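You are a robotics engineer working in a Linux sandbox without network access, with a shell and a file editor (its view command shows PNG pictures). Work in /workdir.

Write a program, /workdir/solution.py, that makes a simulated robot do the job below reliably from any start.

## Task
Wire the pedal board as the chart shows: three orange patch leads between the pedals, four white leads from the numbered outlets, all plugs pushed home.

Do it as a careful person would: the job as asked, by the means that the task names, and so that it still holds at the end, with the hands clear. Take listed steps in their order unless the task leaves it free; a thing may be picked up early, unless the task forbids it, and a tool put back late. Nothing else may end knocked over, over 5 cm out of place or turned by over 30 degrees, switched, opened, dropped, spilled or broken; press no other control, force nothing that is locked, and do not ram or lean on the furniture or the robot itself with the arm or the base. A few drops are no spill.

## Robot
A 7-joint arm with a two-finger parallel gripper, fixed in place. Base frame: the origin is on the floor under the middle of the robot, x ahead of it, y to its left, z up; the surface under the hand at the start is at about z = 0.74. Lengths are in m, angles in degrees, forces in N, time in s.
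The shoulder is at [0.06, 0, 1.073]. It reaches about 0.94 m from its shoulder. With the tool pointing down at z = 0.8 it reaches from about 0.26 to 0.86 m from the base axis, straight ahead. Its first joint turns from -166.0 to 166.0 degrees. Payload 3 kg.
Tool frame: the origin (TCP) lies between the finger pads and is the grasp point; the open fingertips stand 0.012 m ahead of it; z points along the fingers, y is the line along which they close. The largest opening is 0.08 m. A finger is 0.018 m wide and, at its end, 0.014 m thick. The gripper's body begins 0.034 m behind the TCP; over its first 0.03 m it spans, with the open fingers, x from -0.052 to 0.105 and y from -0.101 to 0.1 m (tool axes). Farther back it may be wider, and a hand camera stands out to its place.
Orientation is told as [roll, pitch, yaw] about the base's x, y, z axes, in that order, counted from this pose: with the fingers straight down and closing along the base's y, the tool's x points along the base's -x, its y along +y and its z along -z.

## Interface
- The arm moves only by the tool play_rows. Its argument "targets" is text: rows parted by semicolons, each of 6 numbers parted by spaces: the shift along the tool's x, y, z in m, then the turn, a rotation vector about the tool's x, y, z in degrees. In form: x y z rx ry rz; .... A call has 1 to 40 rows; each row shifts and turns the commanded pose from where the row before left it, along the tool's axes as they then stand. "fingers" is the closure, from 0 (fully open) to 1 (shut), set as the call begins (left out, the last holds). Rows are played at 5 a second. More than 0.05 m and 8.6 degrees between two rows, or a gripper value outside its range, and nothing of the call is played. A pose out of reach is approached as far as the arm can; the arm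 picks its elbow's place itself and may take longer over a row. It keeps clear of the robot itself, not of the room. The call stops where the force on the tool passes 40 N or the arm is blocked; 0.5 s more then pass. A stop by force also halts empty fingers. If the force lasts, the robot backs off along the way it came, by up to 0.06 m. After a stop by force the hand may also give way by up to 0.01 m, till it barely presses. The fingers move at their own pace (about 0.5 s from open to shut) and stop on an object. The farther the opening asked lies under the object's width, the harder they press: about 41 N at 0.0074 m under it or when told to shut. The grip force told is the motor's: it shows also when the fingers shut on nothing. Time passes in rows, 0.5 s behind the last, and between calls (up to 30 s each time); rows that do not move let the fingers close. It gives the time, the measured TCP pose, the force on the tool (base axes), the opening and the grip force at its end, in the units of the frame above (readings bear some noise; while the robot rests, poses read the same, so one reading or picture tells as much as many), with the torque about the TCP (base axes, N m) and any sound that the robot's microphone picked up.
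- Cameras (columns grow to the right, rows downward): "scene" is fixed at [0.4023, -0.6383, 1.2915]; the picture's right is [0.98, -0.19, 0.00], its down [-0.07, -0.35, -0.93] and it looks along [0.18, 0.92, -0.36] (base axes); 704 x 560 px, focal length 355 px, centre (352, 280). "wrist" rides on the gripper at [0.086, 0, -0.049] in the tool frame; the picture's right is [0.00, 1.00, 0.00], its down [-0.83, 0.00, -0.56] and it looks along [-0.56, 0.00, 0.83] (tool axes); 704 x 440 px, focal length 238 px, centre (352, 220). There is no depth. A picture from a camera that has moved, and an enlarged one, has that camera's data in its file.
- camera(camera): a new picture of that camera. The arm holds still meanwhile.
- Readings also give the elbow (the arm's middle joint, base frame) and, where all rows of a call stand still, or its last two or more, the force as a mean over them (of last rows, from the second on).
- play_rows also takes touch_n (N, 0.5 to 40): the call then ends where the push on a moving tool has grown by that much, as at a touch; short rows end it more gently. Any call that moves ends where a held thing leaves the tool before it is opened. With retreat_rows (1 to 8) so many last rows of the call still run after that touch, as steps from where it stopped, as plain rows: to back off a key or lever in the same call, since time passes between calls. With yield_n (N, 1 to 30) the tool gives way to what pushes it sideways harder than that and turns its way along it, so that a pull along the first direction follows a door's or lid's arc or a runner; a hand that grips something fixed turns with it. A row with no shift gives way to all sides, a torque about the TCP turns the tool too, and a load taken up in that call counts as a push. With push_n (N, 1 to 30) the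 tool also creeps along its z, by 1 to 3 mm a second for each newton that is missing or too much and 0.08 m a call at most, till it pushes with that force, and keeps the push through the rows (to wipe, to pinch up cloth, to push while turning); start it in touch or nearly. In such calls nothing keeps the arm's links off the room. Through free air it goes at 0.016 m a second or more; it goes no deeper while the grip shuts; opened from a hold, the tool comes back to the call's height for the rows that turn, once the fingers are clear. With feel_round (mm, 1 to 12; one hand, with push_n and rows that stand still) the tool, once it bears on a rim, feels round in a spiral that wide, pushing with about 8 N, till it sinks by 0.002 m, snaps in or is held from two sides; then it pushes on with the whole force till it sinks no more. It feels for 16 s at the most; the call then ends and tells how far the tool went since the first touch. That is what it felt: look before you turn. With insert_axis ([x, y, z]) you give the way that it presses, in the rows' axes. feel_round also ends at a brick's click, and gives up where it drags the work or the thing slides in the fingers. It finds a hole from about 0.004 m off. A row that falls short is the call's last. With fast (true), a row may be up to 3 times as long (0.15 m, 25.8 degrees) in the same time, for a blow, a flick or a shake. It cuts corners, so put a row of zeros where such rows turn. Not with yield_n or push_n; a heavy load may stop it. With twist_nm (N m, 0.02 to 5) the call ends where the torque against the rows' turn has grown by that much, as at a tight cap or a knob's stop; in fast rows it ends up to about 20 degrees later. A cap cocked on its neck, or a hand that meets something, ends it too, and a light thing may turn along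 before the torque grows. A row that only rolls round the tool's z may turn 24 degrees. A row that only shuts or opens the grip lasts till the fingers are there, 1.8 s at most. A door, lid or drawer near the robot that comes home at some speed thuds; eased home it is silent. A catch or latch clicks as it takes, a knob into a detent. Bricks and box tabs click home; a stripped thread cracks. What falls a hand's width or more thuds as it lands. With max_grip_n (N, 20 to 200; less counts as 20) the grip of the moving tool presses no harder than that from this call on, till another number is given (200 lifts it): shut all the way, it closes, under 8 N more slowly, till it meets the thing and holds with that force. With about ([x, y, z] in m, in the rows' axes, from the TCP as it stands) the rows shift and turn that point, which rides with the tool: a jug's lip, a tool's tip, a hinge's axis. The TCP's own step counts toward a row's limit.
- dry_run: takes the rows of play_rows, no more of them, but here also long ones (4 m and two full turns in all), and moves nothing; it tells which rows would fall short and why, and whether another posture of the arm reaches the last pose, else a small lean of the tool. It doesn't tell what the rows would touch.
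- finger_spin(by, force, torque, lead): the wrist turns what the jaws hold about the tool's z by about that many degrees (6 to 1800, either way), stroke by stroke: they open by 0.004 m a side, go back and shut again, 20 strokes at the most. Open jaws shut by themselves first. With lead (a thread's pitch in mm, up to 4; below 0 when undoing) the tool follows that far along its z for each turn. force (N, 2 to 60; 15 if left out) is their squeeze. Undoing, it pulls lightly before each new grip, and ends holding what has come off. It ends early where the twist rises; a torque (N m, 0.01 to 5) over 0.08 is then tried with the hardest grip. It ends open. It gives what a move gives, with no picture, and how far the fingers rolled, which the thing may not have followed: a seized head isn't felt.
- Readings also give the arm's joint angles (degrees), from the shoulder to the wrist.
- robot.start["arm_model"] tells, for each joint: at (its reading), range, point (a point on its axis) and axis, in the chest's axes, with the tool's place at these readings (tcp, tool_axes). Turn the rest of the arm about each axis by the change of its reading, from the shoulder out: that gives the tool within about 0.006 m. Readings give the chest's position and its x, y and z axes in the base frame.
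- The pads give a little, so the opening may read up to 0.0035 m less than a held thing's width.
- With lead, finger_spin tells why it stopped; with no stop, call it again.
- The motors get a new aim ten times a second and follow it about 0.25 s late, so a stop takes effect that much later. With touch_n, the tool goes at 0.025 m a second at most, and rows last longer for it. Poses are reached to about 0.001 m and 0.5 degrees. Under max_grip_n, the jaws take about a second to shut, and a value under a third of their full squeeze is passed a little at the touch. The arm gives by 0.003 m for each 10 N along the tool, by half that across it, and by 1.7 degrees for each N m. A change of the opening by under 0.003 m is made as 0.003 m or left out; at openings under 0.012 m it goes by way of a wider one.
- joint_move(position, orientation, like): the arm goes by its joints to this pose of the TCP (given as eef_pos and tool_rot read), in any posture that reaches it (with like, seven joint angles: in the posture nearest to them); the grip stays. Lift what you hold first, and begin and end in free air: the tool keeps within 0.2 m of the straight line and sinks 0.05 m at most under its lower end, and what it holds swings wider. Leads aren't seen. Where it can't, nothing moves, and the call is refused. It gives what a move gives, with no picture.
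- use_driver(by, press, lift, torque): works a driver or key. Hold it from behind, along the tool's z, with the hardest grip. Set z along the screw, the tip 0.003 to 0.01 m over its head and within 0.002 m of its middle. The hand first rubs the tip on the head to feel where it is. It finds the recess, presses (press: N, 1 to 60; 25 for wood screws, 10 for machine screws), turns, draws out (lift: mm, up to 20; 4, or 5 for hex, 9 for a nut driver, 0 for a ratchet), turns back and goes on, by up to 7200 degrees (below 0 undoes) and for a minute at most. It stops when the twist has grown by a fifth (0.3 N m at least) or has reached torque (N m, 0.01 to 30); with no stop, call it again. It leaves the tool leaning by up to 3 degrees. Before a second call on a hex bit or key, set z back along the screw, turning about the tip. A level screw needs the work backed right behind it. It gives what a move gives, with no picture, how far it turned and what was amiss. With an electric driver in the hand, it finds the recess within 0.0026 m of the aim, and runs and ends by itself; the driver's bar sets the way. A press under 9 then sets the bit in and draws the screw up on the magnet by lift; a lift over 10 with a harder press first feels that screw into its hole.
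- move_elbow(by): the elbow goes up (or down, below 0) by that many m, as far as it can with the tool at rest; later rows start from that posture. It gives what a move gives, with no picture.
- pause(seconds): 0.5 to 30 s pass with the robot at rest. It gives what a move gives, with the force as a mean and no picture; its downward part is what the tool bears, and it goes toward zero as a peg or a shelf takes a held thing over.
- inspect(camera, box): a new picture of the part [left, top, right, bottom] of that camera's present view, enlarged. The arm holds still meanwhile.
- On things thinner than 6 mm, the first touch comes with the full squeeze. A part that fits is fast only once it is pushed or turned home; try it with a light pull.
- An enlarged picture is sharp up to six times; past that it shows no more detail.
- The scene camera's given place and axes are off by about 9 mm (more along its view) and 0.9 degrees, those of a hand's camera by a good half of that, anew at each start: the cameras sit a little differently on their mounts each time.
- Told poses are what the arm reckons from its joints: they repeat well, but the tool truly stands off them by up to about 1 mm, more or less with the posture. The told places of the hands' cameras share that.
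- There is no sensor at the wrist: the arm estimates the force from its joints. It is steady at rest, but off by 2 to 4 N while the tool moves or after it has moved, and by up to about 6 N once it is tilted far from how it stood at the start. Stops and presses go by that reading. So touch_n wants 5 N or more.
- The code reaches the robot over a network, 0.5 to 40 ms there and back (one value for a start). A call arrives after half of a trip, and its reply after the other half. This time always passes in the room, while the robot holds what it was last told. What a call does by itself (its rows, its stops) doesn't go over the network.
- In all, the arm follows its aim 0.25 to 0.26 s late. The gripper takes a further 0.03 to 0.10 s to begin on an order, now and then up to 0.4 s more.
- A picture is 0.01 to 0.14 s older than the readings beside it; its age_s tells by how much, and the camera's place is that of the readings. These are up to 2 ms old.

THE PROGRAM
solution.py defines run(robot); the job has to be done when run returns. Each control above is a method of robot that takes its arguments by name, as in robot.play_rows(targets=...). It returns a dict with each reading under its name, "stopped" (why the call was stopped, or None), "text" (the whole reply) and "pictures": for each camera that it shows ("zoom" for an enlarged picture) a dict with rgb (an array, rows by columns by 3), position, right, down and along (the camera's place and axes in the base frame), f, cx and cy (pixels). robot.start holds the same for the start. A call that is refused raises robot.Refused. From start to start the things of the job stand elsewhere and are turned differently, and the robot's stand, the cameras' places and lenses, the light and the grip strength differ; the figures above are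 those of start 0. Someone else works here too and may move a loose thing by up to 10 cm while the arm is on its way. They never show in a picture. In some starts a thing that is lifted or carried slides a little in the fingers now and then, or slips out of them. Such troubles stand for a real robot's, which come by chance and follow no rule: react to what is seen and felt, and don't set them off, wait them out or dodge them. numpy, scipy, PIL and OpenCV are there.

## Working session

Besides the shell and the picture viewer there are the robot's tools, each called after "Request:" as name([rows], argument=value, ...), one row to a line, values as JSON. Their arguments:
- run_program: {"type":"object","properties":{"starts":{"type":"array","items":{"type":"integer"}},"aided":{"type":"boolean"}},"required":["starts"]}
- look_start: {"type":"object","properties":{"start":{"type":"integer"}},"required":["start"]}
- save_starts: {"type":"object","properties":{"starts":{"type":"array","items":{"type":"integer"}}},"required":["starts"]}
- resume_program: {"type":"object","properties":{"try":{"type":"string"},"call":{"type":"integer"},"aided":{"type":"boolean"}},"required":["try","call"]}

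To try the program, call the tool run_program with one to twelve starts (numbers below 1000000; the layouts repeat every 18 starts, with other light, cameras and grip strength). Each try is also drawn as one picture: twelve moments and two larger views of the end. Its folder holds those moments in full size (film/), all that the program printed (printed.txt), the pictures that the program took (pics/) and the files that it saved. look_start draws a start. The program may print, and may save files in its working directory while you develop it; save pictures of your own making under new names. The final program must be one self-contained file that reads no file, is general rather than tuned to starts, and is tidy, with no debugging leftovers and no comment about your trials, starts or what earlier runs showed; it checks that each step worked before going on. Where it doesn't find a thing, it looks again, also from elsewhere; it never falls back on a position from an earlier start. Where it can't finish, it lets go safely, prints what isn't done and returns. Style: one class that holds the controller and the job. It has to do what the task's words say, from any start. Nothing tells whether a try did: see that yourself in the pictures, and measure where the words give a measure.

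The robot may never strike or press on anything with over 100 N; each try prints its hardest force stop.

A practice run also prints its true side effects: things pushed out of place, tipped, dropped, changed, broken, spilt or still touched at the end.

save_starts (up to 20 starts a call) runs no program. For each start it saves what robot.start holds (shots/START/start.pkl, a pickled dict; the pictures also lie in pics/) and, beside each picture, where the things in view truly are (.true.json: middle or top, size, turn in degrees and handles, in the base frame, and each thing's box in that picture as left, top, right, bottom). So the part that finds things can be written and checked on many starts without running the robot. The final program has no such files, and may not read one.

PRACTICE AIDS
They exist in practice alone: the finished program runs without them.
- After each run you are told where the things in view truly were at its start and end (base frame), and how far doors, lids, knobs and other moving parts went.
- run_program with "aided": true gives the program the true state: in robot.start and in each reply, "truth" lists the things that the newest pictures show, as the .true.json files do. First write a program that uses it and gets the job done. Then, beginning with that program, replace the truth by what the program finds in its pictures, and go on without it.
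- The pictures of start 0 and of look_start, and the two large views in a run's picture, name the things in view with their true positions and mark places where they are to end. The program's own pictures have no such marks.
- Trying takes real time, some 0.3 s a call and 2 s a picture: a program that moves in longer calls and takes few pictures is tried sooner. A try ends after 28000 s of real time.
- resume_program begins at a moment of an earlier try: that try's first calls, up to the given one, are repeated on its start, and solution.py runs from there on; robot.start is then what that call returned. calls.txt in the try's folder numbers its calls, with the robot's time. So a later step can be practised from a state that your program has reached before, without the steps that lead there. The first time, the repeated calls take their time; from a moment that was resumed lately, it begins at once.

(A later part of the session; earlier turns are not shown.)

```bash
cd /workdir && ls && wc -l src/*.py devjob.py off.py && cat src/00_head.py src/10_arm.py
```

```text
__pycache__
build.sh
core.py
dev.py
devjob.py
geo.py
mont.py
off.py
overs.py
pics
runs
shots
solution.py
src
start0
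tmp
  128 src/00_head.py
   98 src/10_arm.py
  169 src/20_board.py
   91 src/30_fit.py
  208 src/40_leads.py
  226 src/50_grasp.py
  117 src/60_plug.py
   90 src/70_job.py
   72 devjob.py
   39 off.py
 1238 total
"""Wire the pedal board as its chart shows.

The sockets serve as a target to place the board and to calibrate the wrist camera.  All later work is
done in the board's frame: its origin is on the bench under the middle of the row of sockets, x runs to
the right along that row, y into the board and z up.  A heading of 0 points at the board.
"""
import collections
import functools
import itertools
from types import SimpleNamespace as Record

import cv2
import numpy as np
from scipy.optimize import least_squares, linear_sum_assignment
from scipy.spatial.transform import Rotation

UP = np.array([0.0, 0.0, 1.0])
INTO = np.array([0.0, 1.0, 0.0])
ALONG = np.array([1.0, 0.0, 0.0])

# The board (m).
BENCH_Z = 0.74
SOCKET_Z = 0.0432
PEDAL_TOP = 0.0665
BOARD_HALF = 0.31
PEDAL_X = (-0.240, -0.132, 0.132, 0.240)
SOCKET_X = np.array([-273, -240, -207, -165, -132, -99, -51, -17, 17, 51, 99, 132, 165, 207, 240, 273]) / 1000
SOCKET_NAMES = ("FUZZ IN", "FUZZ 9V", "FUZZ OUT", "DRIVE IN", "DRIVE 9V", "DRIVE OUT", "outlet 1", "outlet 2",
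                "outlet 3", "outlet 4", "CHORUS IN", "CHORUS 9V", "CHORUS OUT", "ECHO IN", "ECHO 9V", "ECHO OUT")
SOCKET_KINDS = tuple("patch" if name.endswith(("IN", "OUT")) else "power" for name in SOCKET_NAMES)
SOCKETS = np.column_stack([SOCKET_X, np.zeros(16), np.full(16, SOCKET_Z)])

# The plugs (m): half, tip and boot are lengths from the middle of the body; the others are radii.
PLUGS = {"patch": Record(half=0.016, tip=0.046, boot=0.025, radius=0.0065, collar=0.0055, pin=0.0031, cord=0.0025),
         "power": Record(half=0.01325, tip=0.02275, boot=0.0225, radius=0.0055, collar=0.004, pin=0.0027, cord=0.0018)}
CORD_LENGTH = 0.36
MAP_Z = 0.005

# The arm (m).
CAMERA_AT = np.array([0.086, 0.0, -0.049])
FINGER_AHEAD = 0.012
FINGER_HALF_WIDTH = 0.009
FINGER_THICK = 0.014
FULL_OPENING = 0.08
MAX_STRETCH = 0.695
HEADINGS = (-75, 150)
CARRY_Z = 0.075
TOOL_DOWN = np.diag([-1.0, 1.0, -1.0])


def turn(axes, angles):
    return Rotation.from_euler(axes, angles, degrees=True).as_matrix()


def attitude(heading=0.0, lean=0.0, roll=0.0):
    """Tool axes in the board's frame: the camera trails the heading; lean points the fingers ahead."""
    return turn("ZYX", [heading, roll, lean]) @ turn("z", 90) @ TOOL_DOWN


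def direction(heading):
    angle = np.radians(heading)
    return np.stack([-np.sin(angle), np.cos(angle), np.zeros_like(angle)], -1)


def heading_of(vector):
    return np.degrees(np.arctan2(-vector[..., 0], vector[..., 1]))


def unit(vector):
    return vector / np.linalg.norm(vector, axis=-1, keepdims=True)


def grid(*ranges):
    return np.stack(np.meshgrid(*ranges, indexing="ij"), -1).reshape(-1, len(ranges))


def wrap(angle):
    return (angle + 180) % 360 - 180


def ramp(value, low, high):
    return np.clip((value - low) / (high - low), 0, 1)


def project(view, points):
    """Pixels of points in a view; what lies behind the camera lands far outside the picture."""
    local = (np.asarray(points) - view.at) @ view.axes
    depth = local[..., 2:]
    return np.where(depth > 0.01, local[..., :2] / np.maximum(depth, 0.01) * view.f + view.centre, -1e4)


def cast(view, pixels, point, normal):
    """Where the rays of pixels meet a plane."""
    pixels = np.asarray(pixels, float)
    rays = np.concatenate([(pixels - view.centre) / view.f, np.ones(pixels.shape[:-1] + (1,))], -1) @ view.axes.T
    return view.at + rays * (((point - view.at) @ normal) / (rays @ normal))[..., None]


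def sample(image, pixels, outside=0):
    """Values of an image at fractional pixels of any shape."""
    flat = np.asarray(pixels, np.float32).reshape(-1, 2)
    count = len(flat)
    flat = np.pad(flat, ((0, -count % 1024), (0, 0))).reshape(-1, 1024, 2)
    values = cv2.remap(image, flat, None, cv2.INTER_LINEAR, borderValue=(outside,) * 4)
    return values.reshape((-1,) + image.shape[2:])[:count].reshape(np.shape(pixels)[:-1] + image.shape[2:])


def rectify(view, image, corner, across, down, size, outside=0):
    """A view's image laid on a plane: pixel (column, row) is at corner + column * across + row * down."""
    lens = np.array([[view.f, 0, view.centre[0]], [0, view.f, view.centre[1]], [0, 0, 1]])
    plane = lens @ view.axes.T @ np.column_stack([across, down, corner - view.at])
    flat = cv2.warpPerspective(image, plane, size, flags=cv2.INTER_LINEAR | cv2.WARP_INVERSE_MAP,
                               borderValue=(outside,) * 4)
    depth = plane[2, 0] * np.arange(size[0]) + plane[2, 1] * np.arange(size[1])[:, None] + plane[2, 2]
    flat[depth < 0.01] = outside
    return flat


def peak(scores):
    """Fractional (column, row) and height of the maximum of a map; None if it lies on the rim."""
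    row, column = np.unravel_index(scores.argmax(), scores.shape)
    if not (0 < row < scores.shape[0] - 1 and 0 < column < scores.shape[1] - 1):
        return None
    offsets = [0.5 * (a - c) / min(a - 2 * b + c, -1e-9)
               for a, b, c in (scores[row, column - 1:column + 2], scores[row - 1:row + 2, column])]
    return np.array([column, row]) + offsets, scores[row, column]


class PedalBoardJob:
    """Holds the controller, the perception and the job."""

    def __init__(self, robot):
        self.robot = robot
        self.reading = robot.start
        self.board = np.array([0.0, 0.0, BENCH_Z, 0.0])
        self.mount = np.zeros(6)
        self.aim = self.measured_in_base()
        self.wires, self.leads, self.home, self.bench = [], [], set(), None
        self.snapped = False
        self.attempts = collections.Counter()
        self.shoulder = np.array(robot.start["chest position"]) + robot.start["arm_model"]["point"][0]

    # ------------------------------------------------------------------ moving

    def to_board(self, position, axes, board=None):
        board = self.board if board is None else board
        spin = turn("z", board[3])
        return (position - board[:3]) @ spin, spin.T @ axes

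    def measured_in_base(self):
        return np.array(self.reading["eef_pos"]), turn("xyz", self.reading["tool_rot"]) @ TOOL_DOWN

    def pose(self):
        return self.to_board(*self.measured_in_base())

    def aimed(self):
        return self.to_board(*self.aim)

    def force(self):
        return np.array(self.reading["contact_force"]) @ turn("z", self.board[3])

    def rows_through(self, poses, step):
        position, axes = self.aimed()
        rows = []
        for goal, goal_axes in poses:
            spin = Rotation.from_matrix(axes.T @ goal_axes).as_rotvec()
            count = int(max(np.linalg.norm(goal - position) / step, np.degrees(np.linalg.norm(spin)) / 8.4)) + 1
            for _ in range(count):
                rows.append(np.r_[(goal - position) @ axes / count, np.degrees(spin) / count])
                axes = axes @ Rotation.from_rotvec(spin / count).as_matrix()
            position = goal
        return rows

    def play(self, rows, goal, opening=None, **options):
        """Plays rows that end at the goal pose and tells whether they ran through."""
        if opening is not None:
            options["fingers"] = float(np.clip(1 - opening / FULL_OPENING, 0, 1))
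        for first in range(0, len(rows), 40):
            text = "; ".join(" ".join(f"{value:.6f}" for value in row) for row in rows[first:first + 40])
            self.reading = self.robot.play_rows(targets=text, **options)
            reply = self.reading["text"]
            self.snapped |= "snap" in reply
            cut_short = bool(self.reading["stopped"]) or "out of reach" in reply
            if cut_short:
                break
        spin = turn("z", self.board[3])
        begin, self.aim = self.aim[0], (spin @ goal[0] + self.board[:3], spin @ goal[1])
        if "on the row's line" in reply:
            line = self.aim[0] - begin
            share = (self.measured_in_base()[0] - begin) @ line / max(line @ line, 1e-12)
            self.aim = begin + share * line, self.aim[1]
        elif cut_short or "commanded pose is now" in reply:
            self.aim = self.measured_in_base()
        return not cut_short

    def move(self, *poses, step=0.048, **options):
        return self.play(self.rows_through(poses, step), poses[-1], **options)

    def travel(self, *poses, step=0.048, **options):
        """Moves through free air and comes to rest; an offset that is left then is taken into the aim."""
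        arrived = self.play(self.rows_through(poses, step) + [np.zeros(6)], poses[-1], **options)
        position, axes = self.measured_in_base()
        if np.linalg.norm(self.force()) < 9 and (np.linalg.norm(position - self.aim[0]) > 0.0012
                                                 or np.linalg.norm(axes - self.aim[1]) > 0.02):
            self.aim = position, axes
        return arrived

    def set_opening(self, opening):
        return self.play([np.zeros(6)], self.aimed(), opening=opening)

    # ------------------------------------------------------------------ pictures

    def view_of(self, picture, board=None, mount=None):
        """A picture with its camera's place in the board's frame, set right by the mount's calibration."""
        mount = self.mount if mount is None else mount
        told = Rotation.from_matrix(np.column_stack([picture["right"], picture["down"], picture["along"]]))
        at, axes = self.to_board(picture["position"] + told.apply(mount[:3]),
                                 (told * Rotation.from_rotvec(mount[3:])).as_matrix(), board)
        return Record(rgb=np.ascontiguousarray(picture["rgb"]), at=at, axes=axes, f=picture["f"],
                      centre=np.array([picture["cx"], picture["cy"]]) - 0.5, picture=picture)

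    def shoot(self, box=None):
        if box is None:
            return self.view_of(self.robot.camera(camera="wrist")["pictures"]["wrist"])
        return self.view_of(self.robot.inspect(camera="wrist", box=[int(v) for v in box])["pictures"]["zoom"])
```

```bash
cd /workdir && cat src/20_board.py src/30_fit.py
```

```text
    # ------------------------------------------------------------------ finding the board

    @staticmethod
    def pedal_colours(rgb):
        """How red, yellow, blue and green each pixel is, with the picture's colour cast taken out."""
        image = cv2.GaussianBlur(rgb, (0, 0), 0.8).astype(np.float32)
        pixels = image[::4, ::4].reshape(-1, 3)
        light, top = pixels.mean(1), pixels.max(1)
        pale = (light > np.percentile(light, 60)) & (top < 250) & (pixels.min(1) > 0.55 * top)
        if pale.sum() > 50:
            image /= np.median(pixels[pale] / light[pale, None], 0)
        r, g, b = cv2.split(image + 6)
        return cv2.merge([ramp(r / np.maximum(g, b), 1.6, 2.2) * ramp(b / g, 0.6, 0.8),
                          ramp(np.minimum(r, 1.25 * g) / b, 1.7, 2.3) * ramp(g / r, 0.62, 0.72),
                          ramp(b / r, 1.9, 2.6) * ramp(b / g, 1.3, 1.5),
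                          ramp(g / np.maximum(r, b), 1.2, 1.45)])

    def place_by_colours(self, views, reach, spins, cell):
        """Moves the board's frame to the best row of red, yellow, blue and green; returns the match, 0 to 1."""
        side = int(2 * reach / cell)
        corner = np.array([-reach, -reach, SOCKET_Z])
        colours = np.max([rectify(view, self.pedal_colours(view.rgb), corner, cell * ALONG, cell * INTO, (side, side))
                          for view in views], 0)
        colours = cv2.split(cv2.GaussianBlur(colours, (0, 0), 0.028 / cell) + np.float32(0.03))
        best = (-1.0,)
        for spin in spins:
            match = 1.0
            for colour, x in zip(colours, PEDAL_X):
                shift = turn("z", spin) @ [x, 0.042, 0] / cell
                match = match * cv2.warpAffine(colour, np.array([[1, 0, -shift[0]], [0, 1, -shift[1]]]), (side, side))
            row, column = np.unravel_index(match.argmax(), match.shape)
            best = max(best, (match[row, column] ** 0.25, column * cell - reach, row * cell - reach, spin))
        if best[0] > 0.4:
            self.shift_board(best[1], best[2], 0, best[3])
        return best[0]

    def shift_board(self, x, y, z, spin):
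        self.board = self.board + np.r_[turn("z", self.board[3]) @ [x, y, z], spin]

    @staticmethod
    def socket_match(face, kind, cell, blur):
        """Correlation of a rectified face with the rings of a socket, for each pixel as the middle."""
        half = int(0.0052 / cell)
        radius = np.hypot(*np.mgrid[-2 * half:2 * half + 1, -2 * half:2 * half + 1]) * cell
        if kind == "patch":
            rings = np.select([radius < 0.0033, radius < 0.0062], [0.1, 1.0], 0.5)
        else:
            rings = np.select([radius < 0.0029, radius < 0.0042, radius < 0.0056], [0.1, 1.0, 0.1], 0.7)
        rings = cv2.GaussianBlur(rings.astype(np.float32), (0, 0), blur / cell)[half:-half, half:-half]
        disc = (radius[half:-half, half:-half] <= 0.0052).astype(np.float32)
        rings = (rings - np.average(rings, weights=disc)) * disc
        grey = face.min(2).astype(np.float32)
        mean = cv2.filter2D(grey, -1, disc / disc.sum())
        spread = np.maximum(cv2.filter2D(grey * grey, -1, disc / disc.sum()) - mean * mean, 0) + 9
        return cv2.filter2D(grey, -1, rings / np.linalg.norm(rings)) / np.sqrt(spread * disc.sum())

    def place_by_sockets(self, view):
        """Moves the board's frame to where the whole row of sockets fits a view; returns the mean match."""
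        cell, corner = 0.0006, np.array([-0.33, 0, SOCKET_Z + 0.05])
        face = rectify(view, view.rgb, corner, cell * ALONG, -cell * UP, (1100, 166))
        maps = {kind: cv2.dilate(self.socket_match(face, kind, cell, 0.0009), np.ones((3, 3)))
                for kind in ("patch", "power")}
        best = (-1.0,)
        y, z, x = np.meshgrid(np.arange(-0.03, 0.031, 0.002), np.arange(-0.008, 0.009, 0.004),
                              np.arange(-0.016, 0.017, 0.001))
        shifts = np.column_stack([x.ravel(), y.ravel(), z.ravel()])
        for spin in np.arange(-5, 5.1, 0.4):
            match = 0
            for socket, kind in zip(SOCKETS @ turn("z", spin).T, SOCKET_KINDS):
                rays = socket + shifts - view.at
                spots = view.at - corner - rays * (view.at[1] / rays[:, 1:2])
                match = match + sample(maps[kind], spots[:, [0, 2]] * [1 / cell, -1 / cell]) / 16
            best = max(best, (match.max(), *shifts[match.argmax()], spin))
        if best[0] > 0.45:
            self.shift_board(*best[1:])
        return best[0]

    def spot_socket(self, view, index, within):
        """The pixel of an empty socket's middle, if it shows within that distance of where it is expected."""
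        pixel = project(view, SOCKETS[index])
        grain = np.linalg.norm(SOCKETS[index] - view.at) / view.f
        if grain > 0.0017 or (pixel < 12).any() or (pixel > np.array(view.rgb.shape[1::-1]) - 12).any():
            return None
        cell = 0.00025
        rim, half = int(0.0055 / cell), int((within + 0.0055) / cell)
        corner = SOCKETS[index] + half * cell * (UP - ALONG)
        face = rectify(view, view.rgb, corner, cell * ALONG, -cell * UP, (2 * half + 1,) * 2)
        found = peak(self.socket_match(face, SOCKET_KINDS[index], cell, 0.0003 + 0.4 * grain)[rim:-rim, rim:-rim])
        if found is None or found[1] < 0.62:
            return None
        column, row = (found[0] + rim) * cell
        return project(view, corner + column * ALONG - row * UP)

    def adjust(self, pictures, within):
        """Fits the board's place and the camera's mount to the sockets; returns their number and the misfit."""
        sightings = []
        for picture in pictures:
            view = self.view_of(picture)
            spots = {index: self.spot_socket(view, index, within) for index in range(16)}
            spots = {index: pixel for index, pixel in spots.items() if pixel is not None}
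            if spots:
                sightings.append((picture, SOCKETS[list(spots)], np.array(list(spots.values()))))
        count = sum(len(points) for _, points, _ in sightings)
        if count < 6:
            return count, np.inf

        def misfit(values):
            parts = [(project(self.view_of(picture, values[:4], values[4:]), points) - pixels).ravel()
                     * 240 / picture["f"] for picture, points, pixels in sightings]
            priors = np.r_[(values[2] - BENCH_Z) / 0.004, values[4:7] / 0.006, values[7:] / 0.01]
            return np.concatenate(parts + [0.15 * priors])

        fit = least_squares(misfit, np.r_[self.board, self.mount], loss="soft_l1", f_scale=0.3,
                            x_scale=[0.001] * 3 + [0.1] + [0.001] * 6, max_nfev=30)
        self.board, self.mount = fit.x[:4], fit.x[4:]
        return count, np.median(np.abs(fit.fun[:2 * count]))

    def spot_board(self):
        """Places the board roughly by its colours, looking about with the hand until they show."""
        pictures = self.robot.start["pictures"]
        position, axes = self.aimed()
        for swing in (None, 25, -25, 50, -50, -75, -100):
            if swing is not None:
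                spin = turn("z", swing)
                self.move((spin @ position * [1, 1, 0] + 0.36 * UP, spin @ axes))
                pictures = {name: self.robot.camera(camera=name)["pictures"][name] for name in ("wrist", "scene")}
            if self.place_by_colours([self.view_of(p) for p in pictures.values()], 1.1, range(0, 360, 4), 0.008) > 0.4:
                return True
        return False

    def survey_board(self):
        """Places the board exactly and calibrates the camera from views that are turned against each other."""
        if not self.spot_board():
            return False
        for back, height in ((0.19, 0.19), (0.17, 0.17), (0.21, 0.21), (0.15, 0.16)):
            self.travel((np.array([0, -back, height]), attitude(0, 15)), opening=FULL_OPENING)
            picture = self.shoot().picture
            self.place_by_colours([self.view_of(picture)], 0.5, np.arange(-15, 15.1, 1), 0.004)
            if self.place_by_sockets(self.view_of(picture)) > 0.45 and self.adjust([picture], 0.003)[1] < 0.4:
                break
        else:
            return False
        pictures = [picture]
        for x, y, z, heading, lean, roll in ((-0.07, -0.11, 0.12, -32, 14, -10), (0, -0.09, 0.17, 0, -18, 0),
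                                             (0.07, -0.11, 0.12, 32, 14, 10), (0, -0.12, 0.12, 0, 0, 0)):
            self.travel((np.array([x, y, z]), attitude(heading, lean, roll)))
            self.travel(self.aimed())
            pictures.append(self.shoot_at(SOCKETS[7:9].mean(0), 1.7).picture)
            self.adjust(pictures, 0.007)
        count, misfit = self.adjust(pictures, 0.002)
        return count >= 20 and misfit < 0.3

    def shoot_at(self, point, zoom):
        """An enlarged picture round a point."""
        lens = self.robot.start["pictures"]["wrist"]
        size = np.array(lens["rgb"].shape[1::-1])
        view = self.hand_view(*self.pose())
        half = size / zoom / 2
        middle = np.clip(project(view, point), half, size - half)
        return self.shoot(np.r_[middle - half, middle + half].round())

    def hand_view(self, position, axes):
        """The wrist camera's whole view, without a picture, for a pose of the tool."""
        lens = self.robot.start["pictures"]["wrist"]
        told = turn("y", -34.2) @ turn("z", 90)
        return Record(at=position + axes @ (CAMERA_AT + told @ self.mount[:3]), f=lens["f"],
                      axes=axes @ told @ Rotation.from_rotvec(self.mount[3:]).as_matrix(),
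                      centre=np.array([lens["cx"], lens["cy"]]) - 0.5)

    # ------------------------------------------------------------------ a plug's exact pose

    @staticmethod
    def outline(kind, held):
        """Edge points of a plug and their tangents, as (along, toward the eye, sideways), with weights."""
        shape = PLUGS[kind]
        edge = shape.half - 0.001
        points, tangents, weights = [], [], []
        for along, radius, span, weight in ((-shape.boot, 0.003, 90, 0.7), (-shape.half, shape.collar, 60, 0.9),
                                            (-edge, shape.radius, 105, 1.0), (edge, shape.radius, 60, 1.6),
                                            (shape.tip - 0.0025, shape.pin, 60, 0.3)):
            for angle in np.radians(np.arange(-span, span + 1, 15)):
                points.append([along, radius * np.cos(angle), radius * np.sin(angle)])
                tangents.append([0, -np.sin(angle), np.cos(angle)])
                weights.append(weight)
        for begin, end, count, weight in (((-shape.boot, 0.003), (-shape.half, 0.004), 4, 1.0),
                                          ((-edge, shape.radius), (edge, shape.radius), 0 if held else 10, 1.0),
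                                          ((0.026, shape.pin), (0.043, shape.pin), 4 if kind == "patch" else 0, 0.5)):
            run = np.subtract(end, begin)
            for share, side in itertools.product(np.linspace(0.1, 0.9, count), (-1, 1)):
                along, radius = begin + share * run
                points.append([along, 0, side * radius])
                tangents.append([run[0], 0, side * run[1]])
                weights.append(weight)
        return np.array(points), unit(np.array(tangents)), np.array(weights) / np.sum(weights)

    @staticmethod
    def edge_field(view, grain):
        """Edges of a picture as doubled-angle vectors, of a length near one wherever an edge is distinct."""
        image = cv2.GaussianBlur(np.log(view.rgb.astype(np.float32) + 12), (0, 0), grain)
        gx, gy = (cv2.Sobel(image, -1, *order, scale=grain / 8) for order in ((1, 0), (0, 1)))
        xx, yy, xy = (gx * gx).sum(2), (gy * gy).sum(2), (gx * gy).sum(2)
        strength = np.sqrt(xx + yy) + 1e-6
        scale = strength * (strength + 0.04)
        return cv2.merge([(yy - xx) / scale, -2 * xy / scale])

    def outline_match(self, view, field, outline, places, axes):
        """How well each of many poses of a plug lies on the edges of a view."""
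        points, tangents, weights = outline
        sideways = unit(np.cross(axes, view.at - places))
        frames = np.stack([axes, np.cross(sideways, axes), sideways], 1)
        spots = places[:, None] + points @ frames
        pixels = project(view, spots)
        dx, dy = np.moveaxis(project(view, spots + 0.0005 * tangents @ frames) - pixels, -1, 0)
        edges = sample(field, pixels)
        return ((edges[..., 0] * (dx * dx - dy * dy) + edges[..., 1] * 2 * dx * dy) / (dx * dx + dy * dy + 1e-9)) @ weights

    def fit_outline(self, views, kind, pose_of, spread, held=False):
        """Searches, coarse to fine, the offsets for which pose_of lays a plug on the edges; gives them and the match."""
        outline = self.outline(kind, held)
        middle = pose_of(np.zeros((1, len(spread))))[0][0]
        scales = [view.f / np.linalg.norm(middle - view.at) for view in views]
        fields = [self.edge_field(view, max(0.00012 * scale, 0.9)) for view, scale in zip(views, scales)]
        random = np.random.default_rng(0)
        offsets = random.normal(size=(4000, len(spread))) * spread
        offsets[0] = 0
        for blur in (0.0005, 0.0004, 0.0003, 0.0002, 0.00015, 0.0001, 0.0001, 0.0001, 0.0001):
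            places, axes = pose_of(offsets)
            match = np.mean([self.outline_match(view, cv2.GaussianBlur(field, (0, 0), blur * scale), outline, places, axes)
                             for view, field, scale in zip(views, fields, scales)], 0)
            order = np.argsort(0.003 * np.square(offsets / spread).sum(1) - match)[:30]
            best, score = offsets[order], match[order[0]]
            parents = best[random.integers(30, size=(3, 500))]
            jitter = random.normal(size=parents[0].shape) * np.array(spread) * blur / 0.005
            offsets = np.vstack([best, parents[0] + 0.6 * (parents[1] - parents[2]) + jitter])
        return best[:8].mean(0), score

    def fit_lying(self, views, plug, spread=(0.0012, 0.0012, 0.002, 2.5, 4)):
        """A plug's pose from close views, starting from a rough one."""
        def pose_of(offsets):
            pitch = np.radians(plug.pitch + offsets[:, 4:])
            return plug.at + offsets[:, :3], direction(plug.heading + offsets[:, 3]) * np.cos(pitch) + UP * np.sin(pitch)

        offsets, match = self.fit_outline(views, plug.kind, pose_of, spread)
        return Record(kind=plug.kind, at=plug.at + offsets[:3], heading=plug.heading + offsets[3],
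                      pitch=plug.pitch + offsets[4], match=match)

    def fit_held(self, views, held):
        """Where a plug sits between the fingers: its middle in the tool's frame and the lean that levels it."""
        def pose_of(offsets):
            lean = np.radians(held.lean + offsets[:, 3])
            return held.at + offsets[:, :3], np.column_stack([-np.cos(lean), np.zeros_like(lean), np.sin(lean)])

        offsets, match = self.fit_outline(views, held.kind, pose_of, (0.002, 0.0006, 0.0015, 5), held=True)
        return Record(kind=held.kind, at=held.at + offsets[:3], lean=held.lean + offsets[3], match=match)

    def from_tool(self, view):
        """The same view with its camera's place in the tool's frame."""
        position, axes = self.pose()
        return Record(**{**vars(view), "at": (view.at - position) @ axes, "axes": axes.T @ view.axes})
```

```bash
cd /workdir && cat src/40_leads.py
```

```text
    # ------------------------------------------------------------------ finding the leads

    @staticmethod
    def map_bench(views, middle, size, cell):
        """Lays views of one pose on the bench and tells for each cell how orange, pale and covered it is."""
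        corner = np.array([middle[0] - size[0] / 2, middle[1] + size[1] / 2, MAP_Z])
        cells = (int(size[0] / cell), int(size[1] / cell))
        image = seen = None
        for view in views:
            layer = rectify(view, view.rgb.astype(np.float32) + 8, corner, cell * ALONG, -cell * INTO, cells)
            inside = cv2.erode((layer.min(2) >= 8).astype(np.uint8), np.ones((3, 3))) > 0
            if image is None:
                image, seen = layer, inside
            elif (inside & seen).any():
                image[inside] = layer[inside] * np.median(image[inside & seen] / layer[inside & seen], 0)
                seen |= inside
        seen &= (corner[1] - cell * np.arange(cells[1]) < -0.012)[:, None]
        red, green, blue = cv2.split(np.log(cv2.GaussianBlur(np.maximum(image, 8), (0, 0), 0.7)))
        local, plain, bare = [], seen, seen
        for layer, within in ((red - blue, 0.09), (green - blue, 0.07), (np.minimum(red, blue), 0.9)):
            layer = np.where(seen, layer - np.median(layer[seen]), 0).astype(np.float32)
            steps = np.clip(128.5 + 100 * layer, 0, 255).astype(np.uint8)
            level = (cv2.medianBlur(steps, int(0.025 / cell) * 2 + 1) - np.float32(128)) / 100
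            local.append(layer - level)
            plain, bare = plain & (np.abs(level) < within), bare & (np.abs(layer) < within)
        _, parts = cv2.connectedComponents(plain.astype(np.uint8))
        bare = bare & (parts == np.bincount(parts[plain], minlength=1).argmax()) & (np.abs(local[2]) < 0.15)
        bare = cv2.morphologyEx(bare.astype(np.uint8), cv2.MORPH_OPEN, np.ones((int(0.012 / cell),) * 2))
        top = np.zeros(seen.shape, np.uint8)
        if bare.any():
            cv2.fillConvexPoly(top, cv2.convexHull(cv2.findNonZero(bare)), 1)
        orange, pale = ramp(local[0], 0.45, 0.8), ramp(local[2], 0.1, 0.34)
        covered = np.maximum(ramp(local[0], 0.06, 0.15), pale)
        return Record(corner=corner, cell=cell, eye=views[0].at, image=image, seen=seen.astype(np.float32), top=top > 0,
                      orange=orange, pale=pale, covered=covered, metal=(covered * (1 - orange) + pale) / 2)

    @staticmethod
    def on_map(bench, layer, points, outside=0):
        return sample(layer, (points[..., :2] - bench.corner[:2]) * [1, -1] / bench.cell, outside)

    @staticmethod
    def seen_at(bench, point):
        """Where a raised point shows on a map."""
        return bench.eye + (point - bench.eye) * (bench.eye[2] - MAP_Z) / (bench.eye[2] - point[2])

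    def plug_match(self, bench, kind, poses):
        """How much the map looks like a plug at each pose (x, y, heading), 0 to 1."""
        along = direction(poses[:, 2])[:, None, :2]
        across = along[..., ::-1] * [1, -1]

        def share(layer, lengthwise, sideways):
            spots = grid(lengthwise, sideways) / 1000
            return self.on_map(bench, layer, poses[:, None, :2] + spots[:, :1] * along + spots[:, 1:] * across).mean(1)

        if kind == "patch":
            parts = ((3, share(bench.metal, np.linspace(-14, 14, 6), [-5, -2, 2, 5])),
                     (3, share(bench.orange, [-28, -24, -21, -18], [-1.5, 1.5])),
                     (1.5, share(np.maximum(bench.covered, 0.3), [20, 26, 32, 38, 43], [-1.2, 1.2])),
                     (1, 1 - share(bench.pale, [19, 23], [-5.5, 5.5])),
                     (1, 1 - share(bench.orange, [-13, -10], [-2, 2])),
                     (1, 1 - share(bench.covered, np.linspace(-14, 14, 4), [-9.5, 9.5]) * 0.8))
        else:
            parts = ((6, share(bench.pale, np.linspace(-11, 11, 5), [-4.2, -1.5, 1.5, 4.2])),
                     (3, share(bench.pale, [-31, -27, -23, -19, -16], [-0.6, 0.6])),
                     (2.5, 1 - share(bench.pale, [16.5, 19, 26], [-3, 0, 3])),
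                     (1, 1 - share(bench.pale, [-27, -23], [-5.5, 5.5])),
                     (1, 1 - share(bench.pale, np.linspace(-11, 11, 4), [-8.5, 8.5]) * 0.8))
        return np.exp(sum(weight * np.log(0.05 + 0.95 * part) for weight, part in parts) / 5)

    def find_plugs(self, bench):
        """The plugs that lie on a map, best first."""
        stride = int(0.002 / bench.cell)
        blobs = bench.top & (cv2.GaussianBlur(bench.covered, (0, 0), 0.003 / bench.cell) > 0.75) & (
            cv2.GaussianBlur(bench.pale, (0, 0), 0.006 / bench.cell) > 0.25)
        spots = np.argwhere(blobs[::stride, ::stride])[:, ::-1] * [1, -1] * stride * bench.cell + bench.corner[:2]
        if not len(spots):
            return []
        found = []
        nudges = grid(*[np.linspace(-0.002, 0.002, 9)] * 2, np.linspace(-6, 6, 9))
        for kind in PLUGS:
            headings = np.arange(-180, 180, 10)
            match = np.array([self.plug_match(bench, kind, np.column_stack([spots, np.full(len(spots), heading)]))
                              for heading in headings])
            poses, match = np.column_stack([spots, headings[match.argmax(0)]]), match.max(0)
            while match.max() > 0.15:
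                near = poses[match.argmax()] + nudges
                fine = self.plug_match(bench, kind, near)
                x, y, heading = near[fine > 0.97 * fine.max()].mean(0)
                found.append(Record(kind=kind, at=np.array([x, y, PLUGS[kind].radius]), heading=wrap(heading), pitch=0.0,
                                    match=fine.max(), socket=None))
                match[np.linalg.norm(spots - poses[match.argmax(), :2], axis=1) < 0.009] = 0
        plugs = []
        boots = [Record(at=self.seen_at(bench, SOCKETS[index] - 0.035 * INTO), heading=0.0) for index in self.home]
        for plug in sorted(found, key=lambda plug: -plug.match):
            rivals = plugs + boots if plug.match < 0.7 else plugs
            if plug.match > 0.3 and not any(self.overlap(plug, other) for other in rivals):
                plugs.append(plug)
        return plugs

    @staticmethod
    def overlap(one, other):
        lines = [plug.at[:2] + np.linspace(-0.012, 0.012, 7)[:, None] * direction(plug.heading)[:2] for plug in (one, other)]
        return np.linalg.norm(lines[0][:, None] - lines[1], axis=2).min() < 0.006

    def cord_end(self, bench, plug):
        """Where a plug's cord begins on a map, and the heading in which it leaves."""
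        point = self.seen_at(bench, plug.at - PLUGS[plug.kind].boot * direction(plug.heading))
        return np.array([point[0], point[1], plug.heading + 180])

    def trace_cord(self, bench, kind, begin, ends=(), length=CORD_LENGTH):
        """Follows a cord for its length; gives the cost and the trail to each of the ends and, last, to anywhere."""
        own = bench.orange if kind == "patch" else bench.pale
        support = cv2.GaussianBlur(own, (0, 0), 0.0008 / bench.cell) + 0.25 * bench.covered * (1 - own) + 0.2 * (1 - bench.seen)
        toll = -np.log(np.clip(support, 0.03, 0.8) / 0.8).astype(np.float32)
        step, turns = 0.005, np.array([-45, -30, -19, -11, -5, 0, 5, 11, 19, 30, 45])
        ends = np.reshape(ends, (-1, 3))
        trails = (begin + grid([-0.002, 0, 0.002], [-0.002, 0, 0.002], [-10, 0, 10]))[:, None]
        costs, best = np.zeros(len(trails)), [Record(cost=np.inf)] * (len(ends) + 1)
        for run in np.arange(step, length + 0.04, step):
            headings = (trails[:, -1, 2:] + turns).ravel()
            stride = step * direction(headings)[:, :2]
            places = np.repeat(trails[:, -1, :2], len(turns), 0) + stride
            costs = (costs[:, None] + (turns / 20) ** 2).ravel() + 0.5 * (
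                self.on_map(bench, toll, places, 1.4) + self.on_map(bench, toll, places - stride / 2, 1.4))
            states = np.column_stack([places, headings])
            order = np.argsort(costs)
            keys = np.round(states[order] / [0.002, 0.002, 12]).astype(np.int64) % [1000, 1000, 30] @ [30000, 30, 1]
            order = order[np.sort(np.unique(keys, return_index=True)[1])[:250]]
            states, costs = states[order], costs[order]
            trails = np.concatenate([trails[order // len(turns)], states[:, None]], 1)
            if run > length - 0.06:
                miss = np.square((states[:, None, :2] - ends[:, :2]) / 0.005).sum(2)
                miss += np.square(wrap(states[:, 2:] + 180 - ends[:, 2]) / 30)
                totals = costs + np.pad(miss.T, ((0, 1), (0, 0))) + ((run - length) / 0.015) ** 2
                best = [Record(cost=total.min(), trail=trails[total.argmin()]) if total.min() < old.cost else old
                        for old, total in zip(best, totals)]
        return best

    def pair_plugs(self, bench, kind, plugs):
        """Pairs loose plugs, and those of half-made wires, by their cords and by how they were paired before.
        A plug without a partner gets an unseen one where its cord seems to end."""
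        wires = [wire for wire in self.wires if SOCKET_KINDS[wire[0]] == kind and not self.home.issuperset(wire)]
        ends = [self.seated(index) for wire in wires for index in wire if index in self.home]
        fixed = len(ends)
        ends += [plug for plug in plugs if plug.kind == kind][:2 * len(wires) - fixed + 3]
        if not wires or not ends:
            return []
        starts = np.array([self.cord_end(bench, plug) for plug in ends])
        traces = [self.trace_cord(bench, kind, start, starts) for start in starts]
        lengths = np.array([[trace.cost for trace in row] for row in traces])
        before = np.array([next((number for number, lead in enumerate(self.leads) for end in lead.ends if end.match > 0
                                 and end.kind == kind and np.linalg.norm(end.at - plug.at) < 0.012), np.nan) for plug in ends])
        doubts = np.array([-12 * np.log(min(plug.match / 0.8, 1)) for plug in ends])
        costs = np.minimum(np.minimum(lengths[:, :-1], lengths[:, :-1].T), 50 if len(wires) == 1 else 70)
        costs += doubts + doubts[:, None] + np.nan_to_num(6 - 12 * (np.abs(before - before[:, None]) < 0.5) + 0 * (before + before[:, None]))
        costs[:fixed, :fixed] = np.inf
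        singles = np.where(np.arange(len(ends)) < fixed, 62, 44 + 3 * doubts + 0.3 * lengths[:, -1])

        @functools.cache
        def cheapest(left, count):
            if count == 0 or not left:
                return 62 * count, ()
            first, rest = left[0], left[1:]
            options = [cheapest(rest, count)] if first >= fixed else []
            for second in rest + (-1,):
                cost, pairs = cheapest(tuple(other for other in rest if other != second), count - 1)
                options.append((cost + (singles[first] if second < 0 else costs[first, second]), pairs + ((first, second),)))
            return min(options)

        leads = []
        for first, second in cheapest(tuple(range(len(ends))), len(wires))[1]:
            if second >= 0 and lengths[second, first] < lengths[first, second]:
                first, second = second, first
            plug, trace = ends[first], traces[first][second]
            x, y, heading = trace.trail[-1]
            other = ends[second] if second >= 0 else Record(
                kind=kind, at=np.array([x, y, PLUGS[kind].radius]) + PLUGS[kind].boot * direction(heading),
                heading=wrap(heading), pitch=0.0, match=0.0, socket=None)
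            plug.cord, other.cord = trace.trail, trace.trail[::-1] + [0, 0, 180]
            if trace.cost > 40:
                plug.cord = traces[first][-1].trail
                other.cord = traces[second][-1].trail if second >= 0 else other.cord
            leads.append(Record(kind=kind, ends=sorted([plug, other], key=lambda end: end.at[0]), trace=trace.cost))
        return leads

    @staticmethod
    def seated(index):
        """The plug as it sits when it is home in a socket."""
        kind = SOCKET_KINDS[index]
        return Record(kind=kind, at=SOCKETS[index] - PLUGS[kind].half * INTO, heading=0.0, pitch=0.0, match=1.0, socket=index)

    def look_down(self, eye, lean):
        """Brings the camera to a place, or as far behind it as reach calls for, and points it at what lies below."""
        for ease in range(0, 40, 3):
            axes = attitude(0, lean + ease)
            position = eye - axes @ CAMERA_AT - eye[2] * np.tan(np.radians(0.8 * ease)) * INTO
            if self.stretch(position, axes) < MAX_STRETCH - 0.005:
                break
        self.travel((position, axes))

    def look_over(self, x=0.0, y=-0.17):
        """Maps the bench from above that place and brings the list of leads up to date."""
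        self.look_down(np.array([x, y, 0.4]), -22)
        views = [self.shoot()] + [self.shoot_at(np.array([side, -0.16, 0]), 2.1) for side in (-0.19, 0.19)]
        self.bench = self.map_bench(views, (0, -0.2), (0.84, 0.44), 0.001)
        plugs = self.find_plugs(self.bench)
        self.leads = [lead for kind in PLUGS for lead in self.pair_plugs(self.bench, kind, plugs)]
```

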